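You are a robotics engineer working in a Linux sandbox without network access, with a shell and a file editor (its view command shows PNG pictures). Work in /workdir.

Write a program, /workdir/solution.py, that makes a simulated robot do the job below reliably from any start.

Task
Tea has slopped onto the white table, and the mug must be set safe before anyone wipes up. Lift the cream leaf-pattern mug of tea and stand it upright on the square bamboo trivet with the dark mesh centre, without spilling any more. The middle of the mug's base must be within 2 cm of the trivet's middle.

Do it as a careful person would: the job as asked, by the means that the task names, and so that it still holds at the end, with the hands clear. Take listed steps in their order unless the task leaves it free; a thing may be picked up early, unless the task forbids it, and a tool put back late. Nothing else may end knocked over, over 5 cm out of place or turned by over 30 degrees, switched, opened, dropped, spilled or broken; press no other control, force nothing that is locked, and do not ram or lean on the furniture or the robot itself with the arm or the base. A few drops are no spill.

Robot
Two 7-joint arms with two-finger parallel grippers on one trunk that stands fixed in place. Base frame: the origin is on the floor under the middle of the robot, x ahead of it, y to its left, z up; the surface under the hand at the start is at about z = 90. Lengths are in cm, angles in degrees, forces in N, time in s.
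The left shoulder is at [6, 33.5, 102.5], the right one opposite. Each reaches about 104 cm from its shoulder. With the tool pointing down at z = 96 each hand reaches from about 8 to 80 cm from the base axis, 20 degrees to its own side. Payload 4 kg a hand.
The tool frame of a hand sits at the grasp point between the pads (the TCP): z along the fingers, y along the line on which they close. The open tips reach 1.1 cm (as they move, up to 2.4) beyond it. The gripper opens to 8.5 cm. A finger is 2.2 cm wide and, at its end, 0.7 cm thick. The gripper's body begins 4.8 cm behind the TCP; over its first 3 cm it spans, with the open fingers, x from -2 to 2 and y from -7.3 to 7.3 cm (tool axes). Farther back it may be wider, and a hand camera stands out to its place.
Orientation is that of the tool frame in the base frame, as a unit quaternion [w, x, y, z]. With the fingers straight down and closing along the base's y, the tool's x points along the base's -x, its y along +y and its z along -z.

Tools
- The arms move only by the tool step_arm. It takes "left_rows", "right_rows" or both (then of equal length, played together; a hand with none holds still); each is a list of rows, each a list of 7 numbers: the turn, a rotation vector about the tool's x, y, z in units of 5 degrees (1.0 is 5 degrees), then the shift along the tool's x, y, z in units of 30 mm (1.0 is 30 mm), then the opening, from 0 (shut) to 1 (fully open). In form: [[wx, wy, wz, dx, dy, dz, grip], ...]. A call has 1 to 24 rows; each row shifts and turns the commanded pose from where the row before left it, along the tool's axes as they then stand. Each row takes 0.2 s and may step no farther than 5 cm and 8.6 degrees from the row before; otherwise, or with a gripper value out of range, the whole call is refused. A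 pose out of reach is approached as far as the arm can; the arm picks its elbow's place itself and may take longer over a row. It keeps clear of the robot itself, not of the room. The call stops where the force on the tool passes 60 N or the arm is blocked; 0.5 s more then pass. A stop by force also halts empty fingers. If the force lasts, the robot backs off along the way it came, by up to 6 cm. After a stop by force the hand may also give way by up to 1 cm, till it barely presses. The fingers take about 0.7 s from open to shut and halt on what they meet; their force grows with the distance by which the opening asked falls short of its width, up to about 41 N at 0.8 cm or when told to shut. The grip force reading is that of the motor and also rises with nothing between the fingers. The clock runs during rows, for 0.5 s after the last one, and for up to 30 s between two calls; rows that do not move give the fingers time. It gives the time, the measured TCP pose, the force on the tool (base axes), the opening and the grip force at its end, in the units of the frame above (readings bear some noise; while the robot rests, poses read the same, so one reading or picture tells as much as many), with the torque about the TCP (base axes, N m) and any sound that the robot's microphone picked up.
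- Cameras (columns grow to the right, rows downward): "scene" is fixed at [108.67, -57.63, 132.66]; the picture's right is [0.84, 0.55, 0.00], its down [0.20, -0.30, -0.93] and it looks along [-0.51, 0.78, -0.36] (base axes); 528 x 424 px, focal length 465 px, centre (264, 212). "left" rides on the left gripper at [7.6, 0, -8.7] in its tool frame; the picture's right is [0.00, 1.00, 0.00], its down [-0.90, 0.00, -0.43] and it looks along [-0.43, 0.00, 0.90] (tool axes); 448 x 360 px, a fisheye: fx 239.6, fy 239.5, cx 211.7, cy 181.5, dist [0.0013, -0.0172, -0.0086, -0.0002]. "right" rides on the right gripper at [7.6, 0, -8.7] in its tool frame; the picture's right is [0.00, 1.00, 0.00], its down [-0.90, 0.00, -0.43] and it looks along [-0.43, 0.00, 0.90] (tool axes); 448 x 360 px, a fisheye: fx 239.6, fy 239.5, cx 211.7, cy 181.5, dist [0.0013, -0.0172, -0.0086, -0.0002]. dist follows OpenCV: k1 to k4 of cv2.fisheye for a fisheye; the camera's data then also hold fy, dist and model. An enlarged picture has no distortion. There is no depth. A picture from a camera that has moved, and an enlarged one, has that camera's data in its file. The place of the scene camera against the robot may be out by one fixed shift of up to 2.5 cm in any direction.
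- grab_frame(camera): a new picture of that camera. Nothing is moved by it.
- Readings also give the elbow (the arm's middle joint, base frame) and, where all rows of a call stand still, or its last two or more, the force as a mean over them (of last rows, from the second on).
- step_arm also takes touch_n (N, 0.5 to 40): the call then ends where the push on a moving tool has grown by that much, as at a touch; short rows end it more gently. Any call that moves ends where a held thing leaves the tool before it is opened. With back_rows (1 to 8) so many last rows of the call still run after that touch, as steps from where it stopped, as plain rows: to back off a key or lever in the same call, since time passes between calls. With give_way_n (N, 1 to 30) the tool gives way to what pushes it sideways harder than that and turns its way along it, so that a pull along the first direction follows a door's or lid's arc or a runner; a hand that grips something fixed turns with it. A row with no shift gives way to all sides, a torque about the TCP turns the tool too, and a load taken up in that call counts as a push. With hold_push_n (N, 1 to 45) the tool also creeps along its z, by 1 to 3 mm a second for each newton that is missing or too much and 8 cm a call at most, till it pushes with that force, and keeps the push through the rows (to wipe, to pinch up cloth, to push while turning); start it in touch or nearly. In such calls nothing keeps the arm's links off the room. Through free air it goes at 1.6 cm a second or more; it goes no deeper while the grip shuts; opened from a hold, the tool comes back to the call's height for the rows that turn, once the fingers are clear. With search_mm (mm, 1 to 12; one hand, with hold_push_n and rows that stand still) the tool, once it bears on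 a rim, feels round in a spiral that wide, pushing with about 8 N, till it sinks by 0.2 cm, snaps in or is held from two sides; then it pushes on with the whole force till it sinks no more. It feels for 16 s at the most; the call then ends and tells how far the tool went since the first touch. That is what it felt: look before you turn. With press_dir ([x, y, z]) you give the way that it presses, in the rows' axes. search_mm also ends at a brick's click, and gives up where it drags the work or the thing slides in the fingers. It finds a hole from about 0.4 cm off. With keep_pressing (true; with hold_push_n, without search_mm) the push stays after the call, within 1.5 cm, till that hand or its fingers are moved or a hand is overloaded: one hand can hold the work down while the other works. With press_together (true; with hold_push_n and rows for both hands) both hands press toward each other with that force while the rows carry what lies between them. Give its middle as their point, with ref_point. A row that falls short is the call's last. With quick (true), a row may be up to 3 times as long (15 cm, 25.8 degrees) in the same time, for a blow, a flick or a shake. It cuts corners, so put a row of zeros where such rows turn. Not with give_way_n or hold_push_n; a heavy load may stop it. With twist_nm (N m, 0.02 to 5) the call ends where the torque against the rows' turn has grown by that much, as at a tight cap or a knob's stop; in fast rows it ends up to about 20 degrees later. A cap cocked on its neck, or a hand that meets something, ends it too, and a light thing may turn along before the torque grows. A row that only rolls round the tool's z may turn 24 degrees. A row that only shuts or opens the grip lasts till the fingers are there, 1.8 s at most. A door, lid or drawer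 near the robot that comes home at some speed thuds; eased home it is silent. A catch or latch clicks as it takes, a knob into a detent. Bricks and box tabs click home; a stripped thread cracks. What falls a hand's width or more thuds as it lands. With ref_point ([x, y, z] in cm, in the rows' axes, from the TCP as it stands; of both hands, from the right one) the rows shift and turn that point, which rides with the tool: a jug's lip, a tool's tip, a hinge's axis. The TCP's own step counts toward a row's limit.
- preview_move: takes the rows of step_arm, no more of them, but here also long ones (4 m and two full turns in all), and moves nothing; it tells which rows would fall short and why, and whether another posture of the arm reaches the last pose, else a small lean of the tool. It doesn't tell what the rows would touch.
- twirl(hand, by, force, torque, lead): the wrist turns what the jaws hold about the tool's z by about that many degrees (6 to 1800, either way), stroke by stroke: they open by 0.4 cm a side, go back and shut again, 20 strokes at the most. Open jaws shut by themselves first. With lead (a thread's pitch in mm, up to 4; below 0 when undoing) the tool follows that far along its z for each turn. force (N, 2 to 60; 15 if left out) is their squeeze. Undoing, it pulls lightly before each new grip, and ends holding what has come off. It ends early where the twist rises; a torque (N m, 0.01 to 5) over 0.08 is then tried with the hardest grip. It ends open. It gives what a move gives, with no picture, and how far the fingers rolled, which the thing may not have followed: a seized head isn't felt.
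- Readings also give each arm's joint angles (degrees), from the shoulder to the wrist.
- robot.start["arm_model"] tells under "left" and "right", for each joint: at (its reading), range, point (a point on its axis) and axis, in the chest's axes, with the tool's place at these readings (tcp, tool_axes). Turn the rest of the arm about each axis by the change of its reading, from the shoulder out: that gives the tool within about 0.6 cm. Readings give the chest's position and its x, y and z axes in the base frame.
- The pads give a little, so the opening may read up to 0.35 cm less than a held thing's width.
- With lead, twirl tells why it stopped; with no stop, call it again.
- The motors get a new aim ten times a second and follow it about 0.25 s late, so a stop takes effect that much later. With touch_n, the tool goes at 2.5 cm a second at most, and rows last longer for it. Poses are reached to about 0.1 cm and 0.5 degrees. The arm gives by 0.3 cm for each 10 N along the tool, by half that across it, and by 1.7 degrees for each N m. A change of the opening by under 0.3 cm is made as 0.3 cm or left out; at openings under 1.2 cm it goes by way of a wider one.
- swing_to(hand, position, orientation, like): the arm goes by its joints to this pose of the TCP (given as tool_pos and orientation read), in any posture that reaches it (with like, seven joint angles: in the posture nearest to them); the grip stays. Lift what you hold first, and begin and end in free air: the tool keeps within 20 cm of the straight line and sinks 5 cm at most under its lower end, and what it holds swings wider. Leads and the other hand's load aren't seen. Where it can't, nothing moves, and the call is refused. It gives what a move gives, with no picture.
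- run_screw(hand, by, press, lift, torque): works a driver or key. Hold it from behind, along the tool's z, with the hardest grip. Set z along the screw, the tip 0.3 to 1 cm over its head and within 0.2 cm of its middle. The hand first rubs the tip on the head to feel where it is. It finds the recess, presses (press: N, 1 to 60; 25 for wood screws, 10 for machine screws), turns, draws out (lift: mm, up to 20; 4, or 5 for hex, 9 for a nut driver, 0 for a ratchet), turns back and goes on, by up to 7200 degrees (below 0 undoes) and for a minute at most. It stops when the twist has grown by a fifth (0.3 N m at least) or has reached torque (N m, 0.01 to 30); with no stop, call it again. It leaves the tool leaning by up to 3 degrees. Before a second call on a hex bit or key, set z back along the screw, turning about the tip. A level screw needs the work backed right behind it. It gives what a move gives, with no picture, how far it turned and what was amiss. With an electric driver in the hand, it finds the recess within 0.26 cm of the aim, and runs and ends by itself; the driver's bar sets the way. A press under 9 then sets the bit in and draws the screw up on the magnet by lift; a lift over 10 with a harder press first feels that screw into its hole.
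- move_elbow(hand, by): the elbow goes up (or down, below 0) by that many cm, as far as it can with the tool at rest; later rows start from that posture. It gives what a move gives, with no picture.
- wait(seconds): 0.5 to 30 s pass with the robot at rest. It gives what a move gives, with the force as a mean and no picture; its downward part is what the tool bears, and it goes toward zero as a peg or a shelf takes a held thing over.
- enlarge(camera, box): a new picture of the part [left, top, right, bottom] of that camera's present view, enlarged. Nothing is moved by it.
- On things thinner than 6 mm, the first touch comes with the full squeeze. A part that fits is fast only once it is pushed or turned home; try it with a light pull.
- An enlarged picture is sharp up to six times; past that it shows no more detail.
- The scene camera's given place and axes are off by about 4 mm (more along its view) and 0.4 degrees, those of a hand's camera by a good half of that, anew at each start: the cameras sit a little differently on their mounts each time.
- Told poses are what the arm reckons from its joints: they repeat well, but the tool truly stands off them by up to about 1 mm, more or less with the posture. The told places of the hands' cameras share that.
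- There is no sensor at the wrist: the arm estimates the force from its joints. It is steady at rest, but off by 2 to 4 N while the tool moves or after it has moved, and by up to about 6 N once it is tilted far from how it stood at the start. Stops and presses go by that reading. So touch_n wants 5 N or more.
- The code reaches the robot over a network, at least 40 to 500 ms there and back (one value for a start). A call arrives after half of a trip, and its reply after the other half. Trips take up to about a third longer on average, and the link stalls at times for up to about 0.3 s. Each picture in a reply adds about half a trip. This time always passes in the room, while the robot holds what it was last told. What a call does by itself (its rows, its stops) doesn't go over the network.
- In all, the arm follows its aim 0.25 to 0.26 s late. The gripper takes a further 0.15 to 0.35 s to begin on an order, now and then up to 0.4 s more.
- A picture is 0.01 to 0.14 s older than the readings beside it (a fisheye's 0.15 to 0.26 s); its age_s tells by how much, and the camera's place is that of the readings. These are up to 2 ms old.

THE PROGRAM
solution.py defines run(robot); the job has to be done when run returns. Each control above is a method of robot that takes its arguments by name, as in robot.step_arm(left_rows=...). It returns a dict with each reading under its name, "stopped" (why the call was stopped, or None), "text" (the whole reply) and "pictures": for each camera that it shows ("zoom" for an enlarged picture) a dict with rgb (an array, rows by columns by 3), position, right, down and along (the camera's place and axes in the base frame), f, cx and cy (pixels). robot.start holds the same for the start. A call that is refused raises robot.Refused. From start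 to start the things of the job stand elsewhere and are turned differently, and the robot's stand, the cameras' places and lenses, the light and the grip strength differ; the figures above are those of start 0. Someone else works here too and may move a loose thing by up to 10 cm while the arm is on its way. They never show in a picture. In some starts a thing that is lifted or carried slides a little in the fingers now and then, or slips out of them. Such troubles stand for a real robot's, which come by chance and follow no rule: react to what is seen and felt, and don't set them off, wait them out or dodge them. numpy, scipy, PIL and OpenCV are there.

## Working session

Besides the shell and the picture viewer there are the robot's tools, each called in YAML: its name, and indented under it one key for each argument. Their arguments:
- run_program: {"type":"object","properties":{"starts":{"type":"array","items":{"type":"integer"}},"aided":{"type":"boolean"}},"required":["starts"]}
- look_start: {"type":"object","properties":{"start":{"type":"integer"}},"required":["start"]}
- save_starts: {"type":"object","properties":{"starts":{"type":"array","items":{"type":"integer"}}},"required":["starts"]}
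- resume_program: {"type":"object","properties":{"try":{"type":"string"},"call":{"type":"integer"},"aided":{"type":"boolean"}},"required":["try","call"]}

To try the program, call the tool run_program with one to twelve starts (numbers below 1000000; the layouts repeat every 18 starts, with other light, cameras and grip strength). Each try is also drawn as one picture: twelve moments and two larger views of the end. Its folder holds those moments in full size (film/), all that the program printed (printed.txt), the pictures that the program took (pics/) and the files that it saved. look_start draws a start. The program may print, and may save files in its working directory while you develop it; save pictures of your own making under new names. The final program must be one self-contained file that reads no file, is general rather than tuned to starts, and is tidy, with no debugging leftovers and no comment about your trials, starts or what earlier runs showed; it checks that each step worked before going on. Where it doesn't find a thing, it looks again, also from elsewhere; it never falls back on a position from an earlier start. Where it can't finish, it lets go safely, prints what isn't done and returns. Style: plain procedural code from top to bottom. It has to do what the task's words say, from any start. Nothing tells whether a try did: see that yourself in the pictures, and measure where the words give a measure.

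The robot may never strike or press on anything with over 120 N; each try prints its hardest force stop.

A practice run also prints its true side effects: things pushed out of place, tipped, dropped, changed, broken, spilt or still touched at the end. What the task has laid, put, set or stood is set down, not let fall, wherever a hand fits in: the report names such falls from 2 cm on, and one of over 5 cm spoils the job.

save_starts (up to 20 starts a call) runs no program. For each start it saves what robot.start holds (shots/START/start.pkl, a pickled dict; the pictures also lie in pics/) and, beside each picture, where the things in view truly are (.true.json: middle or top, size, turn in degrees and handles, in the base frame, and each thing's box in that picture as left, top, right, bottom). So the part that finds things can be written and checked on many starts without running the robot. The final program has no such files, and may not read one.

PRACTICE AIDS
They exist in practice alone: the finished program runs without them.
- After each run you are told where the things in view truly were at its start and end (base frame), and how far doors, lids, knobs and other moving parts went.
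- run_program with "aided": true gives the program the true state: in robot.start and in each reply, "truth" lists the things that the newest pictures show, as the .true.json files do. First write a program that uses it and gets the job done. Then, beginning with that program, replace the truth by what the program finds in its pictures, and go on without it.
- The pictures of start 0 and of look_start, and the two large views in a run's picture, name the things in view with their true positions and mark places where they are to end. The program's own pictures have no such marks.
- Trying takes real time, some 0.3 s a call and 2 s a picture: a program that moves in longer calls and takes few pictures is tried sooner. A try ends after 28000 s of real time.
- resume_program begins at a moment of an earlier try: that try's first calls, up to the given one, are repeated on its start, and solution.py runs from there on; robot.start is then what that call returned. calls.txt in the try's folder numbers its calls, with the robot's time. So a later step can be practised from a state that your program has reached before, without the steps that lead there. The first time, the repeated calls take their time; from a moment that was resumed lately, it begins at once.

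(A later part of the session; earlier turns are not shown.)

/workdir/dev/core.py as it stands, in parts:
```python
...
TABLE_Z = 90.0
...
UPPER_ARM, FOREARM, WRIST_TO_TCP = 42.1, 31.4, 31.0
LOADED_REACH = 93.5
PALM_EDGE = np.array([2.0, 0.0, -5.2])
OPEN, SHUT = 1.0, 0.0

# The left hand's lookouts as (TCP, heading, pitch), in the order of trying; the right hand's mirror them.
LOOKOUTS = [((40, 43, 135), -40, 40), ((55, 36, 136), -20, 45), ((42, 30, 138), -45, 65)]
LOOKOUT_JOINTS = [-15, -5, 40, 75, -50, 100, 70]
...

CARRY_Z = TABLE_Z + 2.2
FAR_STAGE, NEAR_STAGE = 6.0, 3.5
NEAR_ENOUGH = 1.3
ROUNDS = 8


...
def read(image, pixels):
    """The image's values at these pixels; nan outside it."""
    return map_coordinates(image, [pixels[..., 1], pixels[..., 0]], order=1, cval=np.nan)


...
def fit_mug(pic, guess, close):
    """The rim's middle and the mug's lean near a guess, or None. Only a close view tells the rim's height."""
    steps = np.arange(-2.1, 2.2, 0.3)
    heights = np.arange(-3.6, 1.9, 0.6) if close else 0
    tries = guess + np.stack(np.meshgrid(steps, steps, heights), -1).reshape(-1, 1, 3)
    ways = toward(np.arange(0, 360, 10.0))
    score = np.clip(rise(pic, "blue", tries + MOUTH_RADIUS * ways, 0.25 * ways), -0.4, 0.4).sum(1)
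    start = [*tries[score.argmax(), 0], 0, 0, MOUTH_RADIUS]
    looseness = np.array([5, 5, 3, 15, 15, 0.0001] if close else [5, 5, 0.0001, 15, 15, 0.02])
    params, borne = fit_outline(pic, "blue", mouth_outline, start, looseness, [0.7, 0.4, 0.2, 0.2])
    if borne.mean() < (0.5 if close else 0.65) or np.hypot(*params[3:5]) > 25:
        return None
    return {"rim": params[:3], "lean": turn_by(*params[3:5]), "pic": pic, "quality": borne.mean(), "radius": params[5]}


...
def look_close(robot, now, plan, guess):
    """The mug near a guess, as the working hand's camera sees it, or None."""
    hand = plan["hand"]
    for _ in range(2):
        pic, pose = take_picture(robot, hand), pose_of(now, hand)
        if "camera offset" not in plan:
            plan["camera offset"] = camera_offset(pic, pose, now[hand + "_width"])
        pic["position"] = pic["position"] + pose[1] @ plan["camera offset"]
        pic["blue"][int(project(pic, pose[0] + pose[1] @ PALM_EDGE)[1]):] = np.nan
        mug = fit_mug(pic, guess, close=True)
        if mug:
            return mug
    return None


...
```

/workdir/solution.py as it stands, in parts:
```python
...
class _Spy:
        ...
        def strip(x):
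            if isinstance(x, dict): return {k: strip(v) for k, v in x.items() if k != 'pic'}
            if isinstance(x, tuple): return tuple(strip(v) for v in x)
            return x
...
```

```bash
cd /workdir && sed -n 278,404p dev/core.py
```

```text
    for turn in range(0, 90, 5):
        points, _, rising = outline([guess[0], guess[1], turn])
        score = np.clip(rise(pic, "brown", points + moves, 0.4 * rising), -0.3, 0.3).sum(1)
        tries.append((score.max(), *(guess + moves[score.argmax(), 0])[:2], turn))
    params, borne = fit_outline(pic, "brown", outline, max(tries)[1:], np.array([3, 3, 20]), [0.8, 0.5, 0.3])
    across = outline(params)[2][borne, :2]
    if borne[:60].sum() < 20 or borne.sum() < 36 or np.linalg.eigvalsh(across.T @ across)[0] < 10:
        return None
    return at_height(params, TRIVET_Z)


def find_trivet(robot, camera, pic, hints):
    """The middle of the trivet's top as this camera sees it, or None. It is sought at the hints first."""
    for spot in [*hints, *ring_spots(pic, TRIVET_Z, [6.3], [3.2, 11.5])]:
        enlarged = take_enlarged(robot, camera, pic, spot, 14)
        middle = enlarged and fit_trivet(enlarged, spot)
        if middle is not None:
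            return middle
    return None


# ------------------------------------------------------------------ moving

def pose_of(now, hand):
    return np.array(now[hand + "_tool_pos"]), Rotation.from_quat(np.roll(now[hand + "_orientation"], -1)).as_matrix()


def rows_through(poses, opening):
    """The rows that take the tool from the first of these poses through the others."""
    rows = []
    for (here, axes), (there, next_axes) in zip(poses, poses[1:]):
        turn = Rotation.from_matrix(axes.T @ next_axes).as_rotvec(degrees=True)
        rows.append(np.r_[turn / 5, axes.T @ (there - here) / 3, opening].tolist())
    return rows


def move(robot, now, hand, pose, opening, step, **options):
    """Go straight to a pose, easing in and out, by step cm a row at most. Returns why it stopped, or None."""
    here, axes = pose_of(now, hand)
    way, turn = pose[0] - here, Rotation.from_matrix(pose[1] @ axes.T).as_rotvec(degrees=True)
    count = int(np.pi / 2 * max(np.linalg.norm(way), np.linalg.norm(turn) / 2) / step) + 3
    shares = (1 - np.cos(np.linspace(0, np.pi, count + 1))) / 2
    rows = rows_through([(here + share * way, turn_by(*share * turn) @ axes) for share in shares], opening)
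    for first in range(0, count, 24):
        now.update(robot.step_arm(**{hand + "_rows": rows[first:first + 24]}, **options))
        if now["stopped"]:
            break
    return now["stopped"]


def is_at(now, hand, pose):
    here, axes = pose_of(now, hand)
    return np.linalg.norm(here - pose[0]) < 0.7 and np.abs(axes - pose[1]).max() < 0.05


def set_fingers(robot, now, hand, opening):
    now.update(robot.step_arm(**{hand + "_rows": [[0, 0, 0, 0, 0, 0, opening]]}))


def swing(robot, now, hand, pose, like):
    """Swing the arm by its joints to a pose, in the posture nearest to like, and tell whether it got there."""
    try:
        now.update(robot.swing_to(hand=hand, position=pose[0].tolist(), like=like,
                                  orientation=np.roll(Rotation.from_matrix(pose[1]).as_quat(), 1).tolist()))
    except robot.Refused:
        return False
    return is_at(now, hand, pose)


def go_to_lookouts(robot, now, lookout):
    (x, y, z), heading, pitch = lookout
    for hand, side in SIDES.items():
        pose = np.array([x, side * y, z]), tool_axes(side * heading, pitch)
        if is_at(now, hand, pose):
            continue
        here, axes = pose_of(now, hand)
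        if here[2] < TABLE_Z + 28:
            drawn_in = max(0, apart(here, shoulder_of(now, hand)) - 80) * toward(heading_of(axes[:, 2]))
            move(robot, now, hand, (at_height(here - drawn_in, TABLE_Z + 30), axes), OPEN, 3)
        if not swing(robot, now, hand, pose, LOOKOUT_JOINTS):
            move(robot, now, hand, pose, OPEN, 3)


def survey(robot, now, trivet_hints):
    """Find mug and trivet, trying one lookout after another till both cameras see the mug. Returns both, or None."""
    found = None
    for lookout in LOOKOUTS:
        go_to_lookouts(robot, now, lookout)
        pics = {hand: take_picture(robot, hand) for hand in SIDES}
        views, handle = find_mug(robot, pics)
        middles = {hand: find_trivet(robot, hand, pics[hand], trivet_hints) for hand in views}
        cameras = [hand for hand in views if middles[hand] is not None]
        if not cameras:
            continue
        trivet = np.mean([middles[hand] for hand in cameras], 0)
        on_trivet = apart(views[cameras[0]]["rim"], trivet) < TRIVET_HALF + 1
        rim_z = (TRIVET_Z if on_trivet else TABLE_Z) + MUG_HEIGHT
        rims = []
        for hand in cameras:
            eye, rim = views[hand]["pic"]["position"], views[hand]["rim"]
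            rims.append(eye + (rim - eye) * (rim_z - eye[2]) / (rim[2] - eye[2]))
        found = {"rim": np.mean(rims, 0), "lean": np.eye(3), "handle": handle}, trivet
        if len(views) == 2:
            break
    return found


# ------------------------------------------------------------------ planning

def shoulder_of(now, hand):
    return now["chest position"] + np.array(now["arm_model"][hand]["point"][1]) @ now["chest axes"]


def strain(shoulder, pose):
    """How awkward a pose is for an arm with its elbow up; infinite where it is out of reach."""
    fingers = pose[1][:, 2]
    to_wrist = pose[0] - WRIST_TO_TCP * fingers - shoulder
    span = np.linalg.norm(to_wrist)
    if not 27 < span < UPPER_ARM + FOREARM - 0.5:
        return np.inf
    line = to_wrist / span
    out = (span ** 2 + UPPER_ARM ** 2 - FOREARM ** 2) / (2 * span)
    elbow = out * line + np.sqrt(UPPER_ARM ** 2 - out ** 2) * unit(UP - line[2] * line)
    bend = np.degrees(np.arccos(np.clip(unit(to_wrist - elbow) @ fingers, -1, 1)))
    across = max(0, -np.sign(shoulder[1]) * heading_of(to_wrist) - 60)
    cost = (bend / 90) ** 2 + (across / 12) ** 2 + (max(0, 40 - span) / 10) ** 2 + max(0, span - 70) / 5
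    return cost if bend < 100 else np.inf
```

```bash
cd /workdir && python3 - <<'EOF'
p='dev/core.py'
s=open(p).read()
s=s.replace('''"pic": pic, "quality": borne.mean(), "radius": params[5]}''','''"pic": pic}''')
s=s.replace('''LOADED_REACH = 93.5
PALM_EDGE = np.array([2.0, 0.0, -5.2])
OPEN, SHUT = 1.0, 0.0
''','''LOADED_REACH = 93.5
OPEN, SHUT = 1.0, 0.0

# Where, in tool axes, the gripper's own body begins to fill the picture of its camera.
PALM_EDGE = np.array([2.0, 0.0, -5.2])
''')
s=s.replace('''CARRY_Z = TABLE_Z + 2.2
FAR_STAGE, NEAR_STAGE = 6.0, 3.5
NEAR_ENOUGH = 1.3
ROUNDS = 8
''','''# The mug's base travels just high enough to clear the trivet, so that a slip can't make the tea slop.
CARRY_Z = TABLE_Z + 2.2
FAR_STAGE, NEAR_STAGE = 6.0, 3.5

# How near the trivet's middle the mug has to be seen, and how often it is picked up at most.
NEAR_ENOUGH = 1.3
ROUNDS = 8
''')
s=s.replace('''    """The mug near a guess, as the working hand's camera sees it, or None."""''','''    """The mug near a guess, as the working hand's camera sees it beyond the gripper's body, or None."""''')
open(p,'w').write(s)
EOF
cp dev/core.py solution.py; awk '{ if (length($0)>120) print FILENAME": "FNR": "length($0) }' solution.py; python3 -m pyflakes solution.py 2>&1 | head; python3 - <<'EOF'
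import re
s=open('/workdir/solution.py').read()
names=re.findall(r'^def (\w+)',s,re.M)+[n for l in re.findall(r'^([A-Z_, ]+) =',s,re.M) for n in l.split(', ')]
print([n for n in names if len(re.findall(r'\b'+n+r'\b',s))<2])
EOF
python3 -c "import sys; sys.path.insert(0,'/workdir'); import solution"
```

```text
python3.13: No module named pyflakes
[]
```

run_program:
  starts: [216,217,218,219,220,221]

```text
start 216: the program ran to its end; ended at 152 s after 87 calls; force stops 0; side effects: none; picture: runs/015_start216/film.png
truly, at the start (base frame, cm): leaf pattern mug middle [65.5, -8.0, 94.7], turned 57.0 degrees; bamboo trivet top [97.1, 19.4, 90.9], turned -83.0 degrees; paper napkin middle [65.0, -44.2, 91.2], its own corners [[65.3, -32.1, 91.1], [53.2, -41.8, 91.2], [64.6, -56.2, 91.0], [76.8, -46.6, 91.2]], 100% lying open; paper napkin middle [65.3, -44.3, 91.5], its own corners [[65.2, -32.8, 93.2], [53.4, -42.2, 91.4], [65.3, -56.3, 91.4], [77.1, -46.3, 91.5]], 100% lying open; paper napkin middle [65.2, -44.1, 90.8], its own corners [[65.3, -32.0, 90.8], [53.3, -41.9, 90.8], [65.0, -56.1, 90.7], [77.0, -46.2, 90.8]], 100% lying open; paper napkin middle [65.6, -44.3, 91.3], its own corners [[65.4, -32.3, 91.3], [53.7, -42.4, 91.3], [65.8, -56.3, 91.2], [77.5, -46.2, 91.3]], 100% lying open; paper napkin middle [65.2, -43.9, 90.3], its own corners [[65.4, -31.9, 90.3], [53.4, -41.6, 90.3], [65.0, -55.9, 90.1], [77.0, -46.1, 90.3]], 100% lying open; paper napkin middle [65.4, -44.3, 90.5], its own corners [[65.5, -32.3, 90.5], [53.5, -42.2, 90.5], [65.3, -56.3, 90.4], [77.2, -46.4, 90.5]], 100% lying open; paper napkin middle [65.2, -44.4, 90.4], its own corners [[65.5, -32.3, 90.4], [53.4, -42.0, 90.4], [64.9, -56.4, 90.2],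 [77.0, -46.7, 90.4]], 100% lying open; paper napkin middle [65.3, -44.0, 90.1], its own corners [[65.0, -32.0, 90.1], [53.4, -42.3, 90.0], [65.6, -56.1, 89.9], [77.2, -45.8, 90.1]], 100% lying open; paper napkin middle [65.5, -44.1, 90.2], its own corners [[65.3, -32.1, 90.2], [53.6, -42.3, 90.1], [65.7, -56.1, 90.0], [77.4, -45.9, 90.2]], 100% lying open
truly, at the end (base frame, cm): leaf pattern mug middle [98.1, 20.9, 95.6], turned 52.0 degrees; bamboo trivet top [97.1, 19.4, 90.9], turned -83.0 degrees
Done: the mug stands 0.2 cm from the trivet's middle.

start 217: the program ran to its end; ended at 158 s after 112 calls; force stops 0; side effects: none; picture: runs/015_start217/film.png
truly, at the start (base frame, cm): leaf pattern mug middle [44.7, -20.9, 94.7], turned 57.0 degrees; bamboo trivet top [79.3, 7.8, 90.9], turned -67.0 degrees; paper napkin middle [61.4, -47.7, 91.2], its own corners [[61.8, -35.7, 91.1], [49.7, -45.3, 91.2], [61.1, -59.7, 91.0], [73.2, -50.1, 91.2]], 100% lying open; paper napkin middle [61.7, -47.8, 91.5], its own corners [[61.7, -36.3, 93.2], [49.9, -45.8, 91.4], [61.7, -59.8, 91.4], [73.6, -49.8, 91.5]], 100% lying open; paper napkin middle [61.6, -47.6, 90.8], its own corners [[61.8, -35.6, 90.8], [49.8, -45.4, 90.8], [61.5, -59.6, 90.7], [73.5, -49.8, 90.8]], 100% lying open; paper napkin middle [62.1, -47.8, 91.3], its own corners [[61.9, -35.8, 91.3], [50.2, -46.0, 91.3], [62.2, -59.9, 91.2], [73.9, -49.7, 91.3]], 100% lying open; paper napkin middle [61.7, -47.4, 90.3], its own corners [[61.9, -35.4, 90.3], [49.8, -45.2, 90.3], [61.5, -59.4, 90.1], [73.5, -49.7, 90.3]], 100% lying open; paper napkin middle [62.0, -47.9, 91.0], its own corners [[62.1, -35.9, 91.0], [50.2, -45.8, 91.0], [62.0, -59.9, 90.9], [73.9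, -50.0, 91.0]], 100% lying open; paper napkin middle [61.9, -48.0, 90.9], its own corners [[61.7, -36.0, 90.9], [50.0, -46.2, 90.9], [62.2, -60.0, 90.8], [73.8, -49.8, 90.9]], 100% lying open; paper napkin middle [61.7, -47.9, 90.4], its own corners [[62.0, -35.9, 90.4], [49.9, -45.5, 90.4], [61.4, -59.9, 90.2], [73.5, -50.3, 90.4]], 100% lying open; paper napkin middle [61.7, -47.6, 90.1], its own corners [[61.5, -35.6, 90.1], [49.8, -45.8, 90.0], [62.0, -59.6, 89.9], [73.6, -49.3, 90.1]], 100% lying open; paper napkin middle [61.9, -48.1, 90.7], its own corners [[61.7, -36.1, 90.7], [50.0, -46.2, 90.6], [62.1, -60.1, 90.5], [73.8, -50.0, 90.7]], 100% lying open; paper napkin middle [62.0, -47.6, 90.2], its own corners [[61.8, -35.6, 90.2], [50.1, -45.8, 90.1], [62.2, -59.7, 90.0], [73.9, -49.5, 90.2]], 100% lying open; bamboo trivet middle [79.1, 7.8, 90.4], turned -63.0 degrees
truly, at the end (base frame, cm): leaf pattern mug middle [81.0, 8.9, 95.6], turned 24.0 degrees; bamboo trivet top [79.2, 7.8, 90.9], turned -67.0 degrees
The fingers have slid on the mug; setting the mug down for a new grip.
Done: the mug stands 0.2 cm from the trivet's middle.

start 218: the program ran to its end; ended at 93 s after 70 calls; force stops 0; side effects: none; picture: runs/015_start218/film.png
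truly, at the start (base frame, cm): leaf pattern mug middle [80.4, -33.3, 94.7], turned 57.0 degrees; bamboo trivet top [95.7, -7.3, 90.9], turned -19.0 degrees; paper napkin middle [65.0, -44.2, 91.2], its own corners [[65.3, -32.1, 91.1], [53.2, -41.8, 91.2], [64.6, -56.2, 91.0], [76.8, -46.6, 91.2]], 100% lying open; paper napkin middle [65.3, -44.3, 91.5], its own corners [[65.2, -32.8, 93.2], [53.4, -42.2, 91.4], [65.3, -56.3, 91.4], [77.1, -46.3, 91.5]], 100% lying open; paper napkin middle [65.2, -44.0, 90.8], its own corners [[65.3, -32.0, 90.8], [53.3, -41.9, 90.8], [65.0, -56.1, 90.7], [77.0, -46.2, 90.8]], 100% lying open; paper napkin middle [65.6, -44.3, 91.3], its own corners [[65.4, -32.3, 91.3], [53.7, -42.4, 91.3], [65.8, -56.3, 91.2], [77.5, -46.2, 91.3]], 100% lying open; paper napkin middle [65.6, -44.4, 91.0], its own corners [[65.6, -32.3, 91.0], [53.7, -42.3, 91.0], [65.5, -56.4, 90.9], [77.4, -46.4, 91.0]], 100% lying open; paper napkin middle [65.2, -43.9, 90.3], its own corners [[65.4, -31.9, 90.3], [53.4, -41.6, 90.3], [65.0, -55.9, 90.1], [77.0, -46.1, 90.3]], 100% lying open; paper napkin middle [65.2, -44.4, 90.4], its own corners [[65.6, -32.3, 90.4], [53.4, -42.0, 90.4], [64.9, -56.4, 90.2], [77.0, -46.7, 90.4]], 100% lying open; paper napkin middle [65.4, -44.3, 90.5], its own corners [[65.5, -32.3, 90.5], [53.5, -42.2, 90.5], [65.3, -56.3, 90.4], [77.2, -46.4, 90.5]], 100% lying open; paper napkin middle [65.3, -44.0, 90.1], its own corners [[65.0, -32.0, 90.1], [53.4, -42.3, 90.0], [65.6, -56.1, 89.9], [77.2, -45.8, 90.1]], 100% lying open; paper napkin middle [65.5, -44.1, 90.2], its own corners [[65.3, -32.1, 90.2], [53.6, -42.3, 90.1], [65.7, -56.1, 90.0], [77.4, -45.9, 90.2]], 100% lying open
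truly, at the end (base frame, cm): leaf pattern mug middle [96.5, -5.8, 95.6], turned 51.0 degrees; bamboo trivet top [95.7, -7.3, 90.9], turned -19.0 degrees
Done: the mug stands 0.4 cm from the trivet's middle.

start 219: the program ran to its end; ended at 115 s after 85 calls; force stops 0; side effects: none; picture: runs/015_start219/film.png
truly, at the start (base frame, cm): leaf pattern mug middle [58.9, -32.1, 94.7], turned 57.0 degrees; bamboo trivet top [88.1, -4.9, 90.9], turned 168.0 degrees
truly, at the end (base frame, cm): leaf pattern mug middle [89.6, -3.5, 95.6], turned 40.0 degrees; bamboo trivet top [88.1, -4.9, 90.9], turned 168.0 degrees
Done: the mug stands 0.2 cm from the trivet's middle.

start 220: the program ran to its end; ended at 110 s after 80 calls; force stops 0; side effects: none; picture: runs/015_start220/film.png
truly, at the start (base frame, cm): leaf pattern mug middle [57.5, -10.3, 94.7], turned 57.0 degrees; bamboo trivet top [98.4, -5.6, 90.9], turned -73.0 degrees; paper napkin middle [72.1, -44.2, 91.2], its own corners [[72.4, -32.1, 91.1], [60.3, -41.8, 91.2], [71.7, -56.2, 91.0], [83.8, -46.6, 91.2]], 100% lying open; paper napkin middle [72.3, -44.3, 91.5], its own corners [[72.3, -32.8, 93.2], [60.5, -42.2, 91.4], [72.3, -56.3, 91.4], [84.2, -46.3, 91.5]], 100% lying open; paper napkin middle [72.2, -44.0, 90.8], its own corners [[72.4, -32.0, 90.8], [60.4, -41.9, 90.8], [72.1, -56.1, 90.7], [84.1, -46.2, 90.8]], 100% lying open; paper napkin middle [72.3, -43.9, 90.3], its own corners [[72.5, -31.8, 90.3], [60.5, -41.6, 90.3], [72.1, -55.9, 90.1], [84.1, -46.1, 90.3]], 100% lying open; paper napkin middle [72.7, -44.3, 91.3], its own corners [[72.5, -32.3, 91.3], [60.8, -42.4, 91.3], [72.9, -56.3, 91.2], [84.6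, -46.2, 91.3]], 100% lying open; paper napkin middle [72.3, -44.4, 90.4], its own corners [[72.6, -32.3, 90.4], [60.5, -42.0, 90.4], [72.0, -56.4, 90.2], [84.1, -46.7, 90.4]], 100% lying open; paper napkin middle [72.4, -44.0, 90.1], its own corners [[72.1, -32.0, 90.1], [60.5, -42.3, 90.0], [72.7, -56.1, 89.9], [84.3, -45.8, 90.1]], 100% lying open
truly, at the end (base frame, cm): leaf pattern mug middle [99.6, -5.0, 95.6], turned 14.0 degrees; bamboo trivet top [98.4, -5.6, 90.9], turned -73.0 degrees
Done: the mug stands 0.8 cm from the trivet's middle.

start 221: the program ran to its end; ended at 105 s after 72 calls; force stops 0; side effects: none; picture: runs/015_start221/film.png
truly, at the start (base frame, cm): leaf pattern mug middle [55.8, -15.6, 94.7], turned 57.0 degrees; bamboo trivet top [83.2, -20.1, 90.9], turned 34.0 degrees
truly, at the end (base frame, cm): leaf pattern mug middle [84.9, -19.2, 95.6], turned 26.0 degrees; bamboo trivet top [83.2, -20.1, 90.9], turned 34.0 degrees
Done: the mug stands 0.2 cm from the trivet's middle.
```

```bash
cd /workdir && cmp dev/core.py solution.py && echo same && ls runs | tail -8 && cat > dev/miss.py <<'EOF'
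import sys, numpy as np
for line in sys.stdin:
    if line.strip():
        n,x,y,yaw,tx,ty=map(float,line.split())
        a=np.radians(yaw)
        print(int(n), "miss %.2f"%np.hypot(x-2.1*np.cos(a)-tx,y-2.1*np.sin(a)-ty))
EOF
python3 dev/miss.py <<'EOF'
216 98.1 20.9 52 97.1 19.4
217 81.0 8.9 24 79.2 7.8
218 96.5 -5.8 51 95.7 -7.3
219 89.6 -3.5 40 88.1 -4.9
220 99.6 -5.0 14 98.4 -5.6
221 84.9 -19.2 26 83.2 -20.1
EOF
```

```text
same
014_start177
014_start178
015_start216
015_start217
015_start218
015_start219
015_start220
015_start221
216 miss 0.33
217 miss 0.27
218 miss 0.54
219 miss 0.12
220 miss 0.84
221 miss 0.19
```

View /workdir/runs/015_start217/film.png

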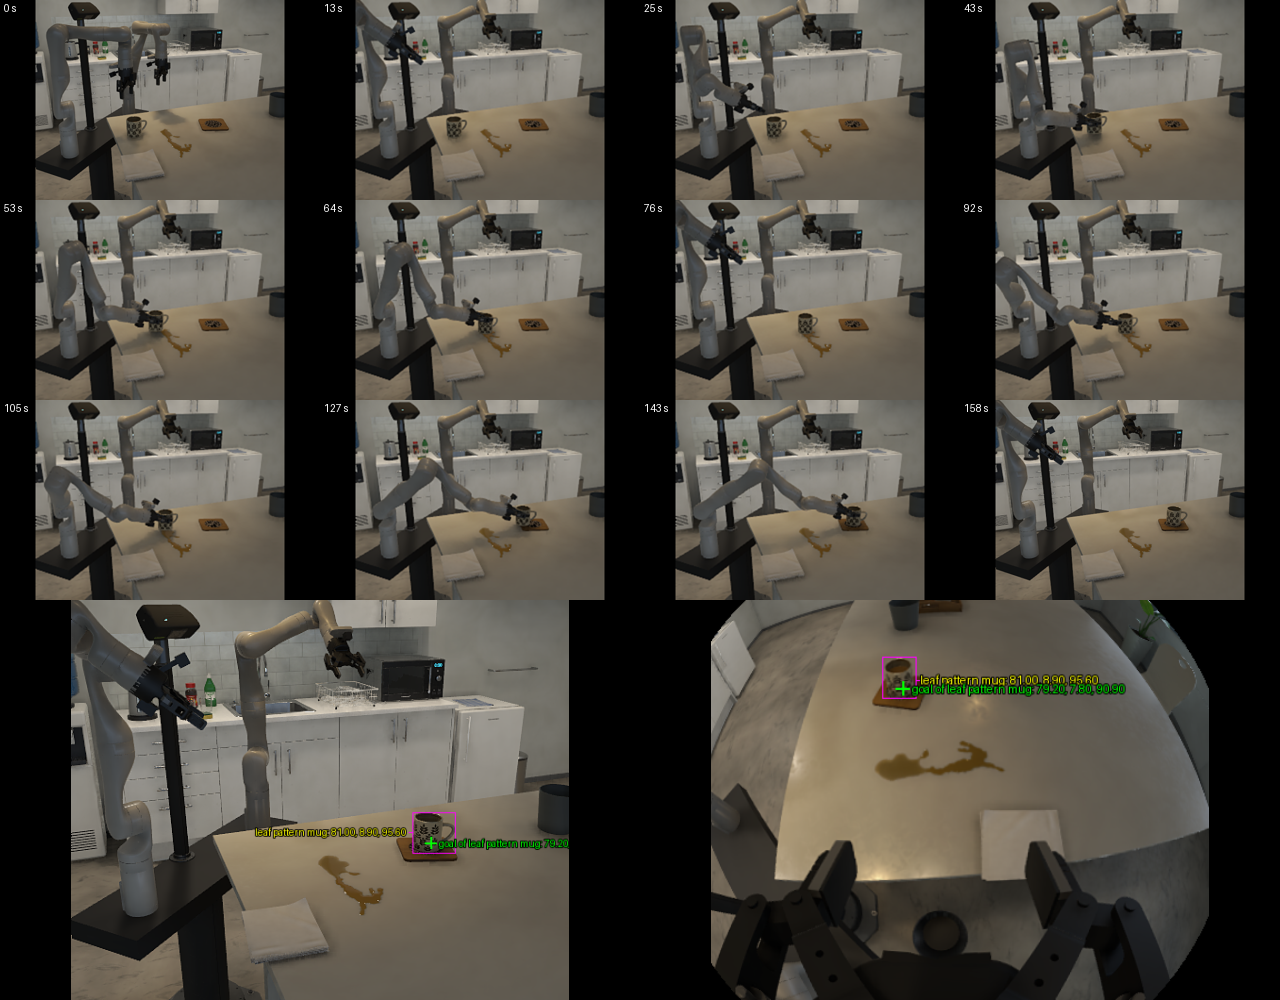

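run_program:
  starts: [222,223,224,225,226,227]

```text
start 222: the program ran to its end; ended at 101 s after 76 calls; force stops 0; side effects: none; picture: runs/016_start222/film.png
truly, at the start (base frame, cm): leaf pattern mug middle [62.7, -13.7, 94.7], turned 57.0 degrees; bamboo trivet top [82.9, 13.7, 90.9], turned -39.0 degrees; paper napkin middle [68.5, -40.6, 91.2], its own corners [[68.9, -28.6, 91.1], [56.7, -38.2, 91.2], [68.2, -52.6, 91.0], [80.3, -43.0, 91.2]], 100% lying open; paper napkin middle [68.8, -40.7, 91.5], its own corners [[68.8, -29.3, 93.2], [57.0, -38.7, 91.4], [68.8, -52.7, 91.4], [80.6, -42.7, 91.5]], 100% lying open; paper napkin middle [68.7, -40.5, 90.8], its own corners [[68.9, -28.5, 90.8], [56.9, -38.3, 90.8], [68.6, -52.5, 90.7], [80.5, -42.7, 90.8]], 100% lying open; paper napkin middle [69.1, -40.8, 91.3], its own corners [[69.0, -28.7, 91.3], [57.3, -38.9, 91.3], [69.3, -52.8, 91.2], [81.0, -42.6, 91.3]], 100% lying open; paper napkin middle [68.7, -40.3, 90.3], its own corners [[69.0, -28.3, 90.3], [56.9, -38.1, 90.3], [68.5, -52.4, 90.1], [80.6, -42.6, 90.3]], 100% lying open; paper napkin middle [68.8, -40.8, 90.4], its own corners [[69.1, -28.8, 90.4], [57.0, -38.5, 90.4], [68.4, -52.8, 90.2], [80.6, -43.2, 90.4]], 100% lying open; paper napkin middle [68.8, -40.5, 90.1], its own corners [[68.5, -28.5, 90.1], [56.9, -38.7, 90.0], [69.1, -52.5, 89.9], [80.7, -42.3, 90.1]], 100% lying open
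truly, at the end (base frame, cm): leaf pattern mug middle [84.1, 15.0, 95.6], turned 41.0 degrees; bamboo trivet top [82.8, 13.7, 90.9], turned -40.0 degrees
Done: the mug stands 0.1 cm from the trivet's middle.

start 223: the program ran to its end; ended at 101 s after 81 calls; force stops 0; side effects: none; picture: runs/016_start223/film.png
truly, at the start (base frame, cm): leaf pattern mug middle [78.6, -24.6, 94.7], turned 57.0 degrees; bamboo trivet top [88.6, 14.0, 90.9], turned -65.0 degrees; paper napkin middle [65.0, -44.2, 91.2], its own corners [[65.3, -32.1, 91.1], [53.2, -41.8, 91.2], [64.6, -56.2, 91.0], [76.8, -46.6, 91.2]], 100% lying open; paper napkin middle [65.3, -44.3, 91.5], its own corners [[65.2, -32.8, 93.2], [53.4, -42.2, 91.4], [65.3, -56.3, 91.4], [77.1, -46.3, 91.5]], 100% lying open; paper napkin middle [65.2, -44.0, 90.8], its own corners [[65.3, -32.0, 90.8], [53.3, -41.9, 90.8], [65.0, -56.1, 90.7], [77.0, -46.2, 90.8]], 100% lying open; paper napkin middle [65.2, -43.9, 90.3], its own corners [[65.4, -31.9, 90.3], [53.4, -41.6, 90.3], [65.0, -55.9, 90.1], [77.0, -46.1, 90.3]], 100% lying open; paper napkin middle [65.6, -44.3, 91.3], its own corners [[65.4, -32.3, 91.3], [53.7, -42.4, 91.3], [65.8, -56.3, 91.2], [77.5, -46.2, 91.3]], 100% lying open; paper napkin middle [65.6, -44.4, 91.0], its own corners [[65.6, -32.3, 91.0], [53.7, -42.3, 91.0], [65.5, -56.4, 90.9], [77.4, -46.4, 91.0]], 100% lying open; paper napkin middle [65.4, -44.3, 90.5], its own corners [[65.5, -32.3, 90.5], [53.5, -42.2, 90.5], [65.3, -56.3, 90.4], [77.2, -46.4, 90.5]], 100% lying open; paper napkin middle [65.2, -44.4, 90.4], its own corners [[65.6, -32.3, 90.4], [53.4, -42.0, 90.4], [64.9, -56.4, 90.2], [77.0, -46.7, 90.4]], 100% lying open; paper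 napkin middle [65.3, -44.0, 90.1], its own corners [[65.0, -32.0, 90.1], [53.4, -42.3, 90.0], [65.6, -56.1, 89.9], [77.2, -45.8, 90.1]], 100% lying open; paper napkin middle [65.5, -44.1, 90.2], its own corners [[65.3, -32.1, 90.2], [53.6, -42.3, 90.1], [65.7, -56.1, 90.0], [77.4, -45.9, 90.2]], 100% lying open
truly, at the end (base frame, cm): leaf pattern mug middle [88.7, 15.7, 95.6], turned 56.0 degrees; bamboo trivet top [88.6, 14.0, 90.9], turned -65.0 degrees
Done: the mug stands 0.8 cm from the trivet's middle.

start 224: the program ran to its end; ended at 244 s after 135 calls; force stops 0; side effects: none; picture: runs/016_start224/film.png
truly, at the start (base frame, cm): leaf pattern mug middle [44.9, -16.6, 94.7], turned 57.0 degrees; bamboo trivet top [76.1, 7.8, 90.9], turned -39.0 degrees; paper napkin middle [61.4, -47.7, 91.2], its own corners [[61.8, -35.7, 91.1], [49.7, -45.3, 91.2], [61.1, -59.7, 91.0], [73.2, -50.1, 91.2]], 100% lying open; paper napkin middle [61.7, -47.8, 91.5], its own corners [[61.7, -36.3, 93.2], [49.9, -45.7, 91.4], [61.7, -59.8, 91.4], [73.6, -49.8, 91.5]], 100% lying open; paper napkin middle [61.6, -47.6, 90.8], its own corners [[61.8, -35.6, 90.8], [49.8, -45.4, 90.8], [61.5, -59.6, 90.7], [73.5, -49.8, 90.8]], 100% lying open; paper napkin middle [62.1, -47.8, 91.3], its own corners [[61.9, -35.8, 91.3], [50.2, -46.0, 91.3], [62.2, -59.9, 91.2], [74.0, -49.7, 91.3]], 100% lying open; paper napkin middle [61.7, -47.4, 90.3], its own corners [[61.9, -35.4, 90.3], [49.9, -45.2, 90.3], [61.5, -59.4, 90.1], [73.5, -49.7, 90.3]], 100% lying open; paper napkin middle [61.7, -47.9, 90.4], its own corners [[62.0, -35.9, 90.4], [49.9, -45.5, 90.4], [61.4, -59.9, 90.2], [73.5, -50.3, 90.4]], 100% lying open; paper napkin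 middle [61.8, -47.6, 90.1], its own corners [[61.5, -35.5, 90.1], [49.9, -45.8, 90.0], [62.1, -59.6, 89.9], [73.7, -49.3, 90.1]], 100% lying open
truly, at the end (base frame, cm): leaf pattern mug middle [77.4, 8.6, 95.6], turned 34.0 degrees; bamboo trivet top [76.1, 7.8, 90.9], turned -39.0 degrees
The fingers have slid on the mug; setting the mug down for a new grip.
The fingers have slid on the mug; setting the mug down for a new grip.
Done: the mug stands 0.4 cm from the trivet's middle.

start 225: the program ran to its end; ended at 101 s after 80 calls; force stops 0; side effects: none; picture: runs/016_start225/film.png
truly, at the start (base frame, cm): leaf pattern mug middle [56.2, -23.6, 94.7], turned 57.0 degrees; bamboo trivet top [92.7, -8.8, 90.9], turned 94.0 degrees; paper napkin middle [65.0, -44.2, 91.2], its own corners [[65.3, -32.1, 91.1], [53.2, -41.8, 91.2], [64.6, -56.2, 91.0], [76.8, -46.6, 91.2]], 100% lying open; paper napkin middle [65.3, -44.3, 91.5], its own corners [[65.2, -32.8, 93.2], [53.4, -42.2, 91.4], [65.3, -56.3, 91.4], [77.1, -46.3, 91.5]], 100% lying open; paper napkin middle [65.2, -44.1, 90.8], its own corners [[65.3, -32.0, 90.8], [53.3, -41.9, 90.8], [65.0, -56.1, 90.7], [77.0, -46.2, 90.8]], 100% lying open; paper napkin middle [65.6, -44.3, 91.3], its own corners [[65.4, -32.3, 91.3], [53.7, -42.4, 91.3], [65.8, -56.3, 91.2], [77.5, -46.2, 91.3]], 100% lying open; paper napkin middle [65.2, -43.9, 90.3], its own corners [[65.4, -31.9, 90.3], [53.4, -41.6, 90.3], [65.0, -55.9, 90.1], [77.0, -46.1, 90.3]], 100% lying open; paper napkin middle [65.2, -44.4, 90.4], its own corners [[65.5, -32.3, 90.4], [53.4, -42.0, 90.4], [64.9, -56.4, 90.2], [77.0, -46.7, 90.4]], 100% lying open
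truly, at the end (base frame, cm): leaf pattern mug middle [94.6, -8.2, 95.6], turned 26.0 degrees; bamboo trivet top [92.7, -8.8, 90.9], turned 94.0 degrees
Done: the mug stands 0.4 cm from the trivet's middle.

start 226: the program ran to its end; ended at 140 s after 99 calls; force stops 0; side effects: none; picture: runs/016_start226/film.png
truly, at the start (base frame, cm): leaf pattern mug middle [49.0, -14.2, 94.7], turned 57.0 degrees; bamboo trivet top [71.7, 5.2, 90.9], turned -44.0 degrees; bamboo trivet middle [71.6, 5.2, 90.4], turned -40.0 degrees; paper napkin middle [65.0, -44.2, 91.2], its own corners [[65.3, -32.1, 91.1], [53.2, -41.8, 91.2], [64.6, -56.2, 91.0], [76.8, -46.6, 91.2]], 100% lying open; paper napkin middle [65.3, -44.3, 91.5], its own corners [[65.2, -32.8, 93.2], [53.4, -42.2, 91.4], [65.3, -56.3, 91.4], [77.1, -46.3, 91.5]], 100% lying open; paper napkin middle [65.2, -44.0, 90.8], its own corners [[65.3, -32.0, 90.8], [53.3, -41.9, 90.8], [65.0, -56.1, 90.7], [77.0, -46.2, 90.8]], 100% lying open; paper napkin middle [65.6, -44.3, 91.3], its own corners [[65.4, -32.3, 91.3], [53.7, -42.4, 91.3], [65.8, -56.3, 91.2], [77.5, -46.2, 91.3]], 100% lying open; paper napkin middle [65.2, -43.9, 90.3], its own corners [[65.4, -31.9, 90.3], [53.4, -41.6, 90.3], [65.0, -55.9, 90.1], [77.0, -46.1, 90.3]], 100% lying open; paper napkin middle [65.4, -44.3, 90.5], its own corners [[65.5, -32.3, 90.5], [53.5, -42.2, 90.5], [65.3, -56.3, 90.4], [77.2, -46.4, 90.5]], 100% lying open; paper napkin middle [65.2, -44.4, 90.4], its own corners [[65.6, -32.3, 90.4], [53.4, -42.0, 90.4], [64.9, -56.4, 90.2], [77.0, -46.7, 90.4]], 100% lying open; paper napkin middle [65.3, -44.0, 90.1], its own corners [[65.0, -32.0, 90.1], [53.4, -42.3, 90.0], [65.6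, -56.1, 89.9], [77.2, -45.8, 90.1]], 100% lying open; paper napkin middle [65.5, -44.1, 90.2], its own corners [[65.3, -32.1, 90.2], [53.6, -42.3, 90.1], [65.7, -56.1, 90.0], [77.4, -45.9, 90.2]], 100% lying open
truly, at the end (base frame, cm): leaf pattern mug middle [73.1, 6.3, 95.6], turned 34.0 degrees; bamboo trivet top [71.7, 5.3, 90.9], turned -44.0 degrees
The fingers have slid on the mug; setting the mug down for a new grip.
Done: the mug stands 0.2 cm from the trivet's middle.

start 227: the program ran to its end; ended at 124 s after 79 calls; force stops 0; side effects: none; picture: runs/016_start227/film.png
truly, at the start (base frame, cm): leaf pattern mug middle [86.1, -21.3, 94.7], turned 102.0 degrees; bamboo trivet top [73.5, 17.4, 90.9], turned 129.0 degrees; small table bin middle [50.5, 43.5, 96.5], turned -90.0 degrees; bamboo trivet middle [73.6, 17.4, 90.4], turned 134.0 degrees
truly, at the end (base frame, cm): leaf pattern mug middle [73.3, 19.3, 95.6], turned 100.0 degrees; bamboo trivet top [73.5, 17.4, 90.9], turned 129.0 degrees; small table bin middle [50.5, 43.5, 96.5], turned -90.0 degrees
Done: the mug stands 0.1 cm from the trivet's middle.
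```

run_program:
  starts: [228,229,230,231,232,233]

```text
start 228: the program ran to its end; ended at 146 s after 80 calls; force stops 0; side effects: none; picture: runs/017_start228/film.png
truly, at the start (base frame, cm): leaf pattern mug middle [56.9, -19.9, 94.7], turned 57.0 degrees; bamboo trivet top [84.3, 10.6, 90.9], turned 82.0 degrees; paper napkin middle [61.4, -47.7, 91.2], its own corners [[61.8, -35.7, 91.1], [49.7, -45.3, 91.2], [61.1, -59.7, 91.0], [73.2, -50.1, 91.2]], 100% lying open; paper napkin middle [61.7, -47.8, 91.5], its own corners [[61.7, -36.3, 93.2], [49.9, -45.8, 91.4], [61.7, -59.8, 91.4], [73.6, -49.8, 91.5]], 100% lying open; paper napkin middle [61.6, -47.6, 90.8], its own corners [[61.8, -35.6, 90.8], [49.8, -45.4, 90.8], [61.5, -59.6, 90.7], [73.5, -49.8, 90.8]], 100% lying open; paper napkin middle [62.1, -47.8, 91.3], its own corners [[61.9, -35.8, 91.3], [50.2, -46.0, 91.3], [62.2, -59.9, 91.2], [73.9, -49.7, 91.3]], 100% lying open; paper napkin middle [61.7, -47.4, 90.3], its own corners [[61.9, -35.4, 90.3], [49.8, -45.2, 90.3], [61.5, -59.4, 90.1], [73.5, -49.7, 90.3]], 100% lying open; paper napkin middle [61.7, -47.9, 90.4], its own corners [[62.0, -35.9, 90.4], [49.9, -45.5, 90.4], [61.4, -59.9, 90.2], [73.5, -50.3, 90.4]], 100% lying open; paper napkin middle [61.7, -47.6, 90.1], its own corners [[61.5, -35.6, 90.1], [49.8, -45.8, 90.0], [62.0, -59.6, 89.9], [73.6, -49.3, 90.1]], 100% lying open; paper napkin middle [62.0, -47.6, 90.2], its own corners [[61.8, -35.6, 90.2], [50.1, -45.8, 90.1], [62.2, -59.7, 90.0], [73.9, -49.5, 90.2]], 100% lying open
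truly, at the end (base frame, cm): leaf pattern mug middle [85.9, 11.6, 95.6], turned 37.0 degrees; bamboo trivet top [84.3, 10.6, 90.9], turned 82.0 degrees
Done: the mug stands 0.3 cm from the trivet's middle.

start 229: the program ran to its end; ended at 132 s after 80 calls; force stops 0; side effects: none; picture: runs/017_start229/film.png
truly, at the start (base frame, cm): leaf pattern mug middle [72.3, -18.2, 94.7], turned 102.0 degrees; bamboo trivet top [76.6, 23.8, 90.9], turned 140.0 degrees
truly, at the end (base frame, cm): leaf pattern mug middle [76.1, 25.8, 95.6], turned 102.0 degrees; bamboo trivet top [76.6, 23.8, 90.9], turned 140.0 degrees
Done: the mug stands 0.3 cm from the trivet's middle.

start 230: the program ran to its end; ended at 105 s after 71 calls; force stops 0; side effects: none; picture: runs/017_start230/film.png
truly, at the start (base frame, cm): leaf pattern mug middle [68.0, 4.9, 94.7], turned 57.0 degrees; bamboo trivet top [93.9, -2.1, 90.9], turned -4.0 degrees; paper napkin middle [61.4, -47.7, 91.2], its own corners [[61.8, -35.7, 91.1], [49.7, -45.3, 91.2], [61.1, -59.7, 91.0], [73.2, -50.1, 91.2]], 100% lying open; paper napkin middle [61.7, -47.8, 91.5], its own corners [[61.7, -36.3, 93.2], [49.9, -45.7, 91.4], [61.7, -59.8, 91.4], [73.6, -49.8, 91.5]], 100% lying open; paper napkin middle [61.6, -47.6, 90.8], its own corners [[61.8, -35.6, 90.8], [49.8, -45.4, 90.8], [61.5, -59.6, 90.7], [73.5, -49.8, 90.8]], 100% lying open; paper napkin middle [62.1, -47.8, 91.3], its own corners [[61.9, -35.8, 91.3], [50.2, -46.0, 91.3], [62.2, -59.9, 91.2], [74.0, -49.7, 91.3]], 100% lying open; paper napkin middle [61.7, -47.4, 90.3], its own corners [[61.9, -35.4, 90.3], [49.9, -45.2, 90.3], [61.5, -59.4, 90.1], [73.5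, -49.7, 90.3]], 100% lying open; paper napkin middle [61.7, -47.9, 90.4], its own corners [[62.0, -35.9, 90.4], [49.9, -45.5, 90.4], [61.4, -59.9, 90.2], [73.5, -50.3, 90.4]], 100% lying open; paper napkin middle [61.8, -47.6, 90.1], its own corners [[61.5, -35.5, 90.1], [49.9, -45.8, 90.0], [62.1, -59.6, 89.9], [73.7, -49.3, 90.1]], 100% lying open
truly, at the end (base frame, cm): leaf pattern mug middle [95.4, -1.2, 95.6], turned 30.0 degrees; bamboo trivet top [93.9, -2.1, 90.9], turned -4.0 degrees
Done: the mug stands 0.2 cm from the trivet's middle.

start 231: the program ran to its end; ended at 95 s after 82 calls; force stops 0; side effects: none; picture: runs/017_start231/film.png
truly, at the start (base frame, cm): leaf pattern mug middle [69.5, -13.8, 94.7], turned 57.0 degrees; bamboo trivet top [93.8, 5.8, 90.9], turned -42.0 degrees
truly, at the end (base frame, cm): leaf pattern mug middle [95.1, 7.0, 95.6], turned 41.0 degrees; bamboo trivet top [93.8, 5.8, 90.9], turned -42.0 degrees
Done: the mug stands 0.3 cm from the trivet's middle.

start 232: the program ran to its end; ended at 93 s after 61 calls; force stops 0; side effects: none; picture: runs/017_start232/film.png
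truly, at the start (base frame, cm): leaf pattern mug middle [80.1, -21.8, 94.7], turned 57.0 degrees; bamboo trivet top [60.2, -16.5, 90.9], turned -140.0 degrees; bamboo trivet middle [60.2, -16.4, 90.4], turned -136.0 degrees
truly, at the end (base frame, cm): leaf pattern mug middle [60.9, -15.1, 95.6], turned 69.0 degrees; bamboo trivet top [60.2, -16.5, 90.9], turned -140.0 degrees
Done: the mug stands 0.5 cm from the trivet's middle.

start 233: the program ran to its end; ended at 111 s after 68 calls; force stops 0; side effects: none; picture: runs/017_start233/film.png
truly, at the start (base frame, cm): leaf pattern mug middle [72.5, 7.8, 94.7], turned 57.0 degrees; bamboo trivet top [86.8, 24.5, 90.9], turned 10.0 degrees
truly, at the end (base frame, cm): leaf pattern mug middle [87.6, 25.6, 95.6], turned 55.0 degrees; bamboo trivet top [86.8, 24.5, 90.9], turned 10.0 degrees
Done: the mug stands 0.6 cm from the trivet's middle.
```

```bash
cd /workdir && python3 dev/miss.py <<'EOF'
222 84.1 15.0 41 82.8 13.7
223 88.7 15.7 56 88.6 14.0
224 77.4 8.6 34 76.1 7.8
225 94.6 -8.2 26 92.7 -8.8
226 73.1 6.3 34 71.7 5.3
227 73.3 19.3 100 73.5 17.4
228 85.9 11.6 37 84.3 10.6
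229 76.1 25.8 102 76.6 23.8
230 95.4 -1.2 30 93.9 -2.1
231 95.1 7.0 41 93.8 5.8
232 60.9 -15.1 69 60.2 -16.5
233 87.6 25.6 55 86.8 24.5
EOF
ls runs/016_start223 runs/016_start223/film; cat runs/016_start223/calls.txt | cut -c1-200 | tail -30
python3 - <<'EOF'
import glob
from PIL import Image, ImageDraw
fs=sorted(glob.glob('/workdir/runs/01[567]_start*/film.png'))
W,H=426,340
sheet=Image.new('RGB',(W*6//1,H*3))
for i,f in enumerate(fs):
    im=Image.open(f).convert('RGB').crop((70,600,570,1000)).resize((W,H))
    ImageDraw.Draw(im).text((5,5),f.split('/')[-2],fill=(255,255,0))
    sheet.paste(im,((i%6)*W,(i//6)*H))
sheet.save('/workdir/dev/ends_015_017.png')
EOF
```

```text
222 miss 0.30
223 miss 1.08
224 miss 0.58
225 miss 0.32
226 miss 0.38
227 miss 0.24
228 miss 0.27
229 miss 0.08
230 miss 0.35
231 miss 0.34
232 miss 0.56
233 miss 0.74
runs/016_start223:
calls.txt
film
film.png
pics
printed.txt
solution.py

runs/016_start223/film:
00_0s.png
01_6s.png
02_18s.png
03_28s.png
04_35s.png
05_49s.png
06_58s.png
07_70s.png
08_76s.png
09_83s.png
10_100s.png
11_101s.png
52 66.9 s enlarge
53 67.0 s enlarge
54 67.2 s enlarge
55 70.2 s step_arm
56 70.3 s grab_frame
57 70.4 s grab_frame
58 70.5 s enlarge
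59 70.7 s enlarge
60 73.7 s step_arm
61 73.8 s grab_frame
62 73.9 s grab_frame
63 74.0 s enlarge
64 74.2 s enlarge
65 76.0 s step_arm
66 76.0 s grab_frame
67 76.2 s grab_frame
68 76.3 s enlarge
69 76.4 s enlarge
70 80.7 s step_arm
71 82.7 s step_arm
72 84.3 s step_arm
73 88.0 s step_arm
74 91.4 s step_arm
75 99.7 s swing_to
76 99.8 s grab_frame
77 99.9 s grab_frame
78 100.0 s enlarge
79 100.2 s enlarge
80 100.3 s enlarge
81 100.5 s enlarge
```

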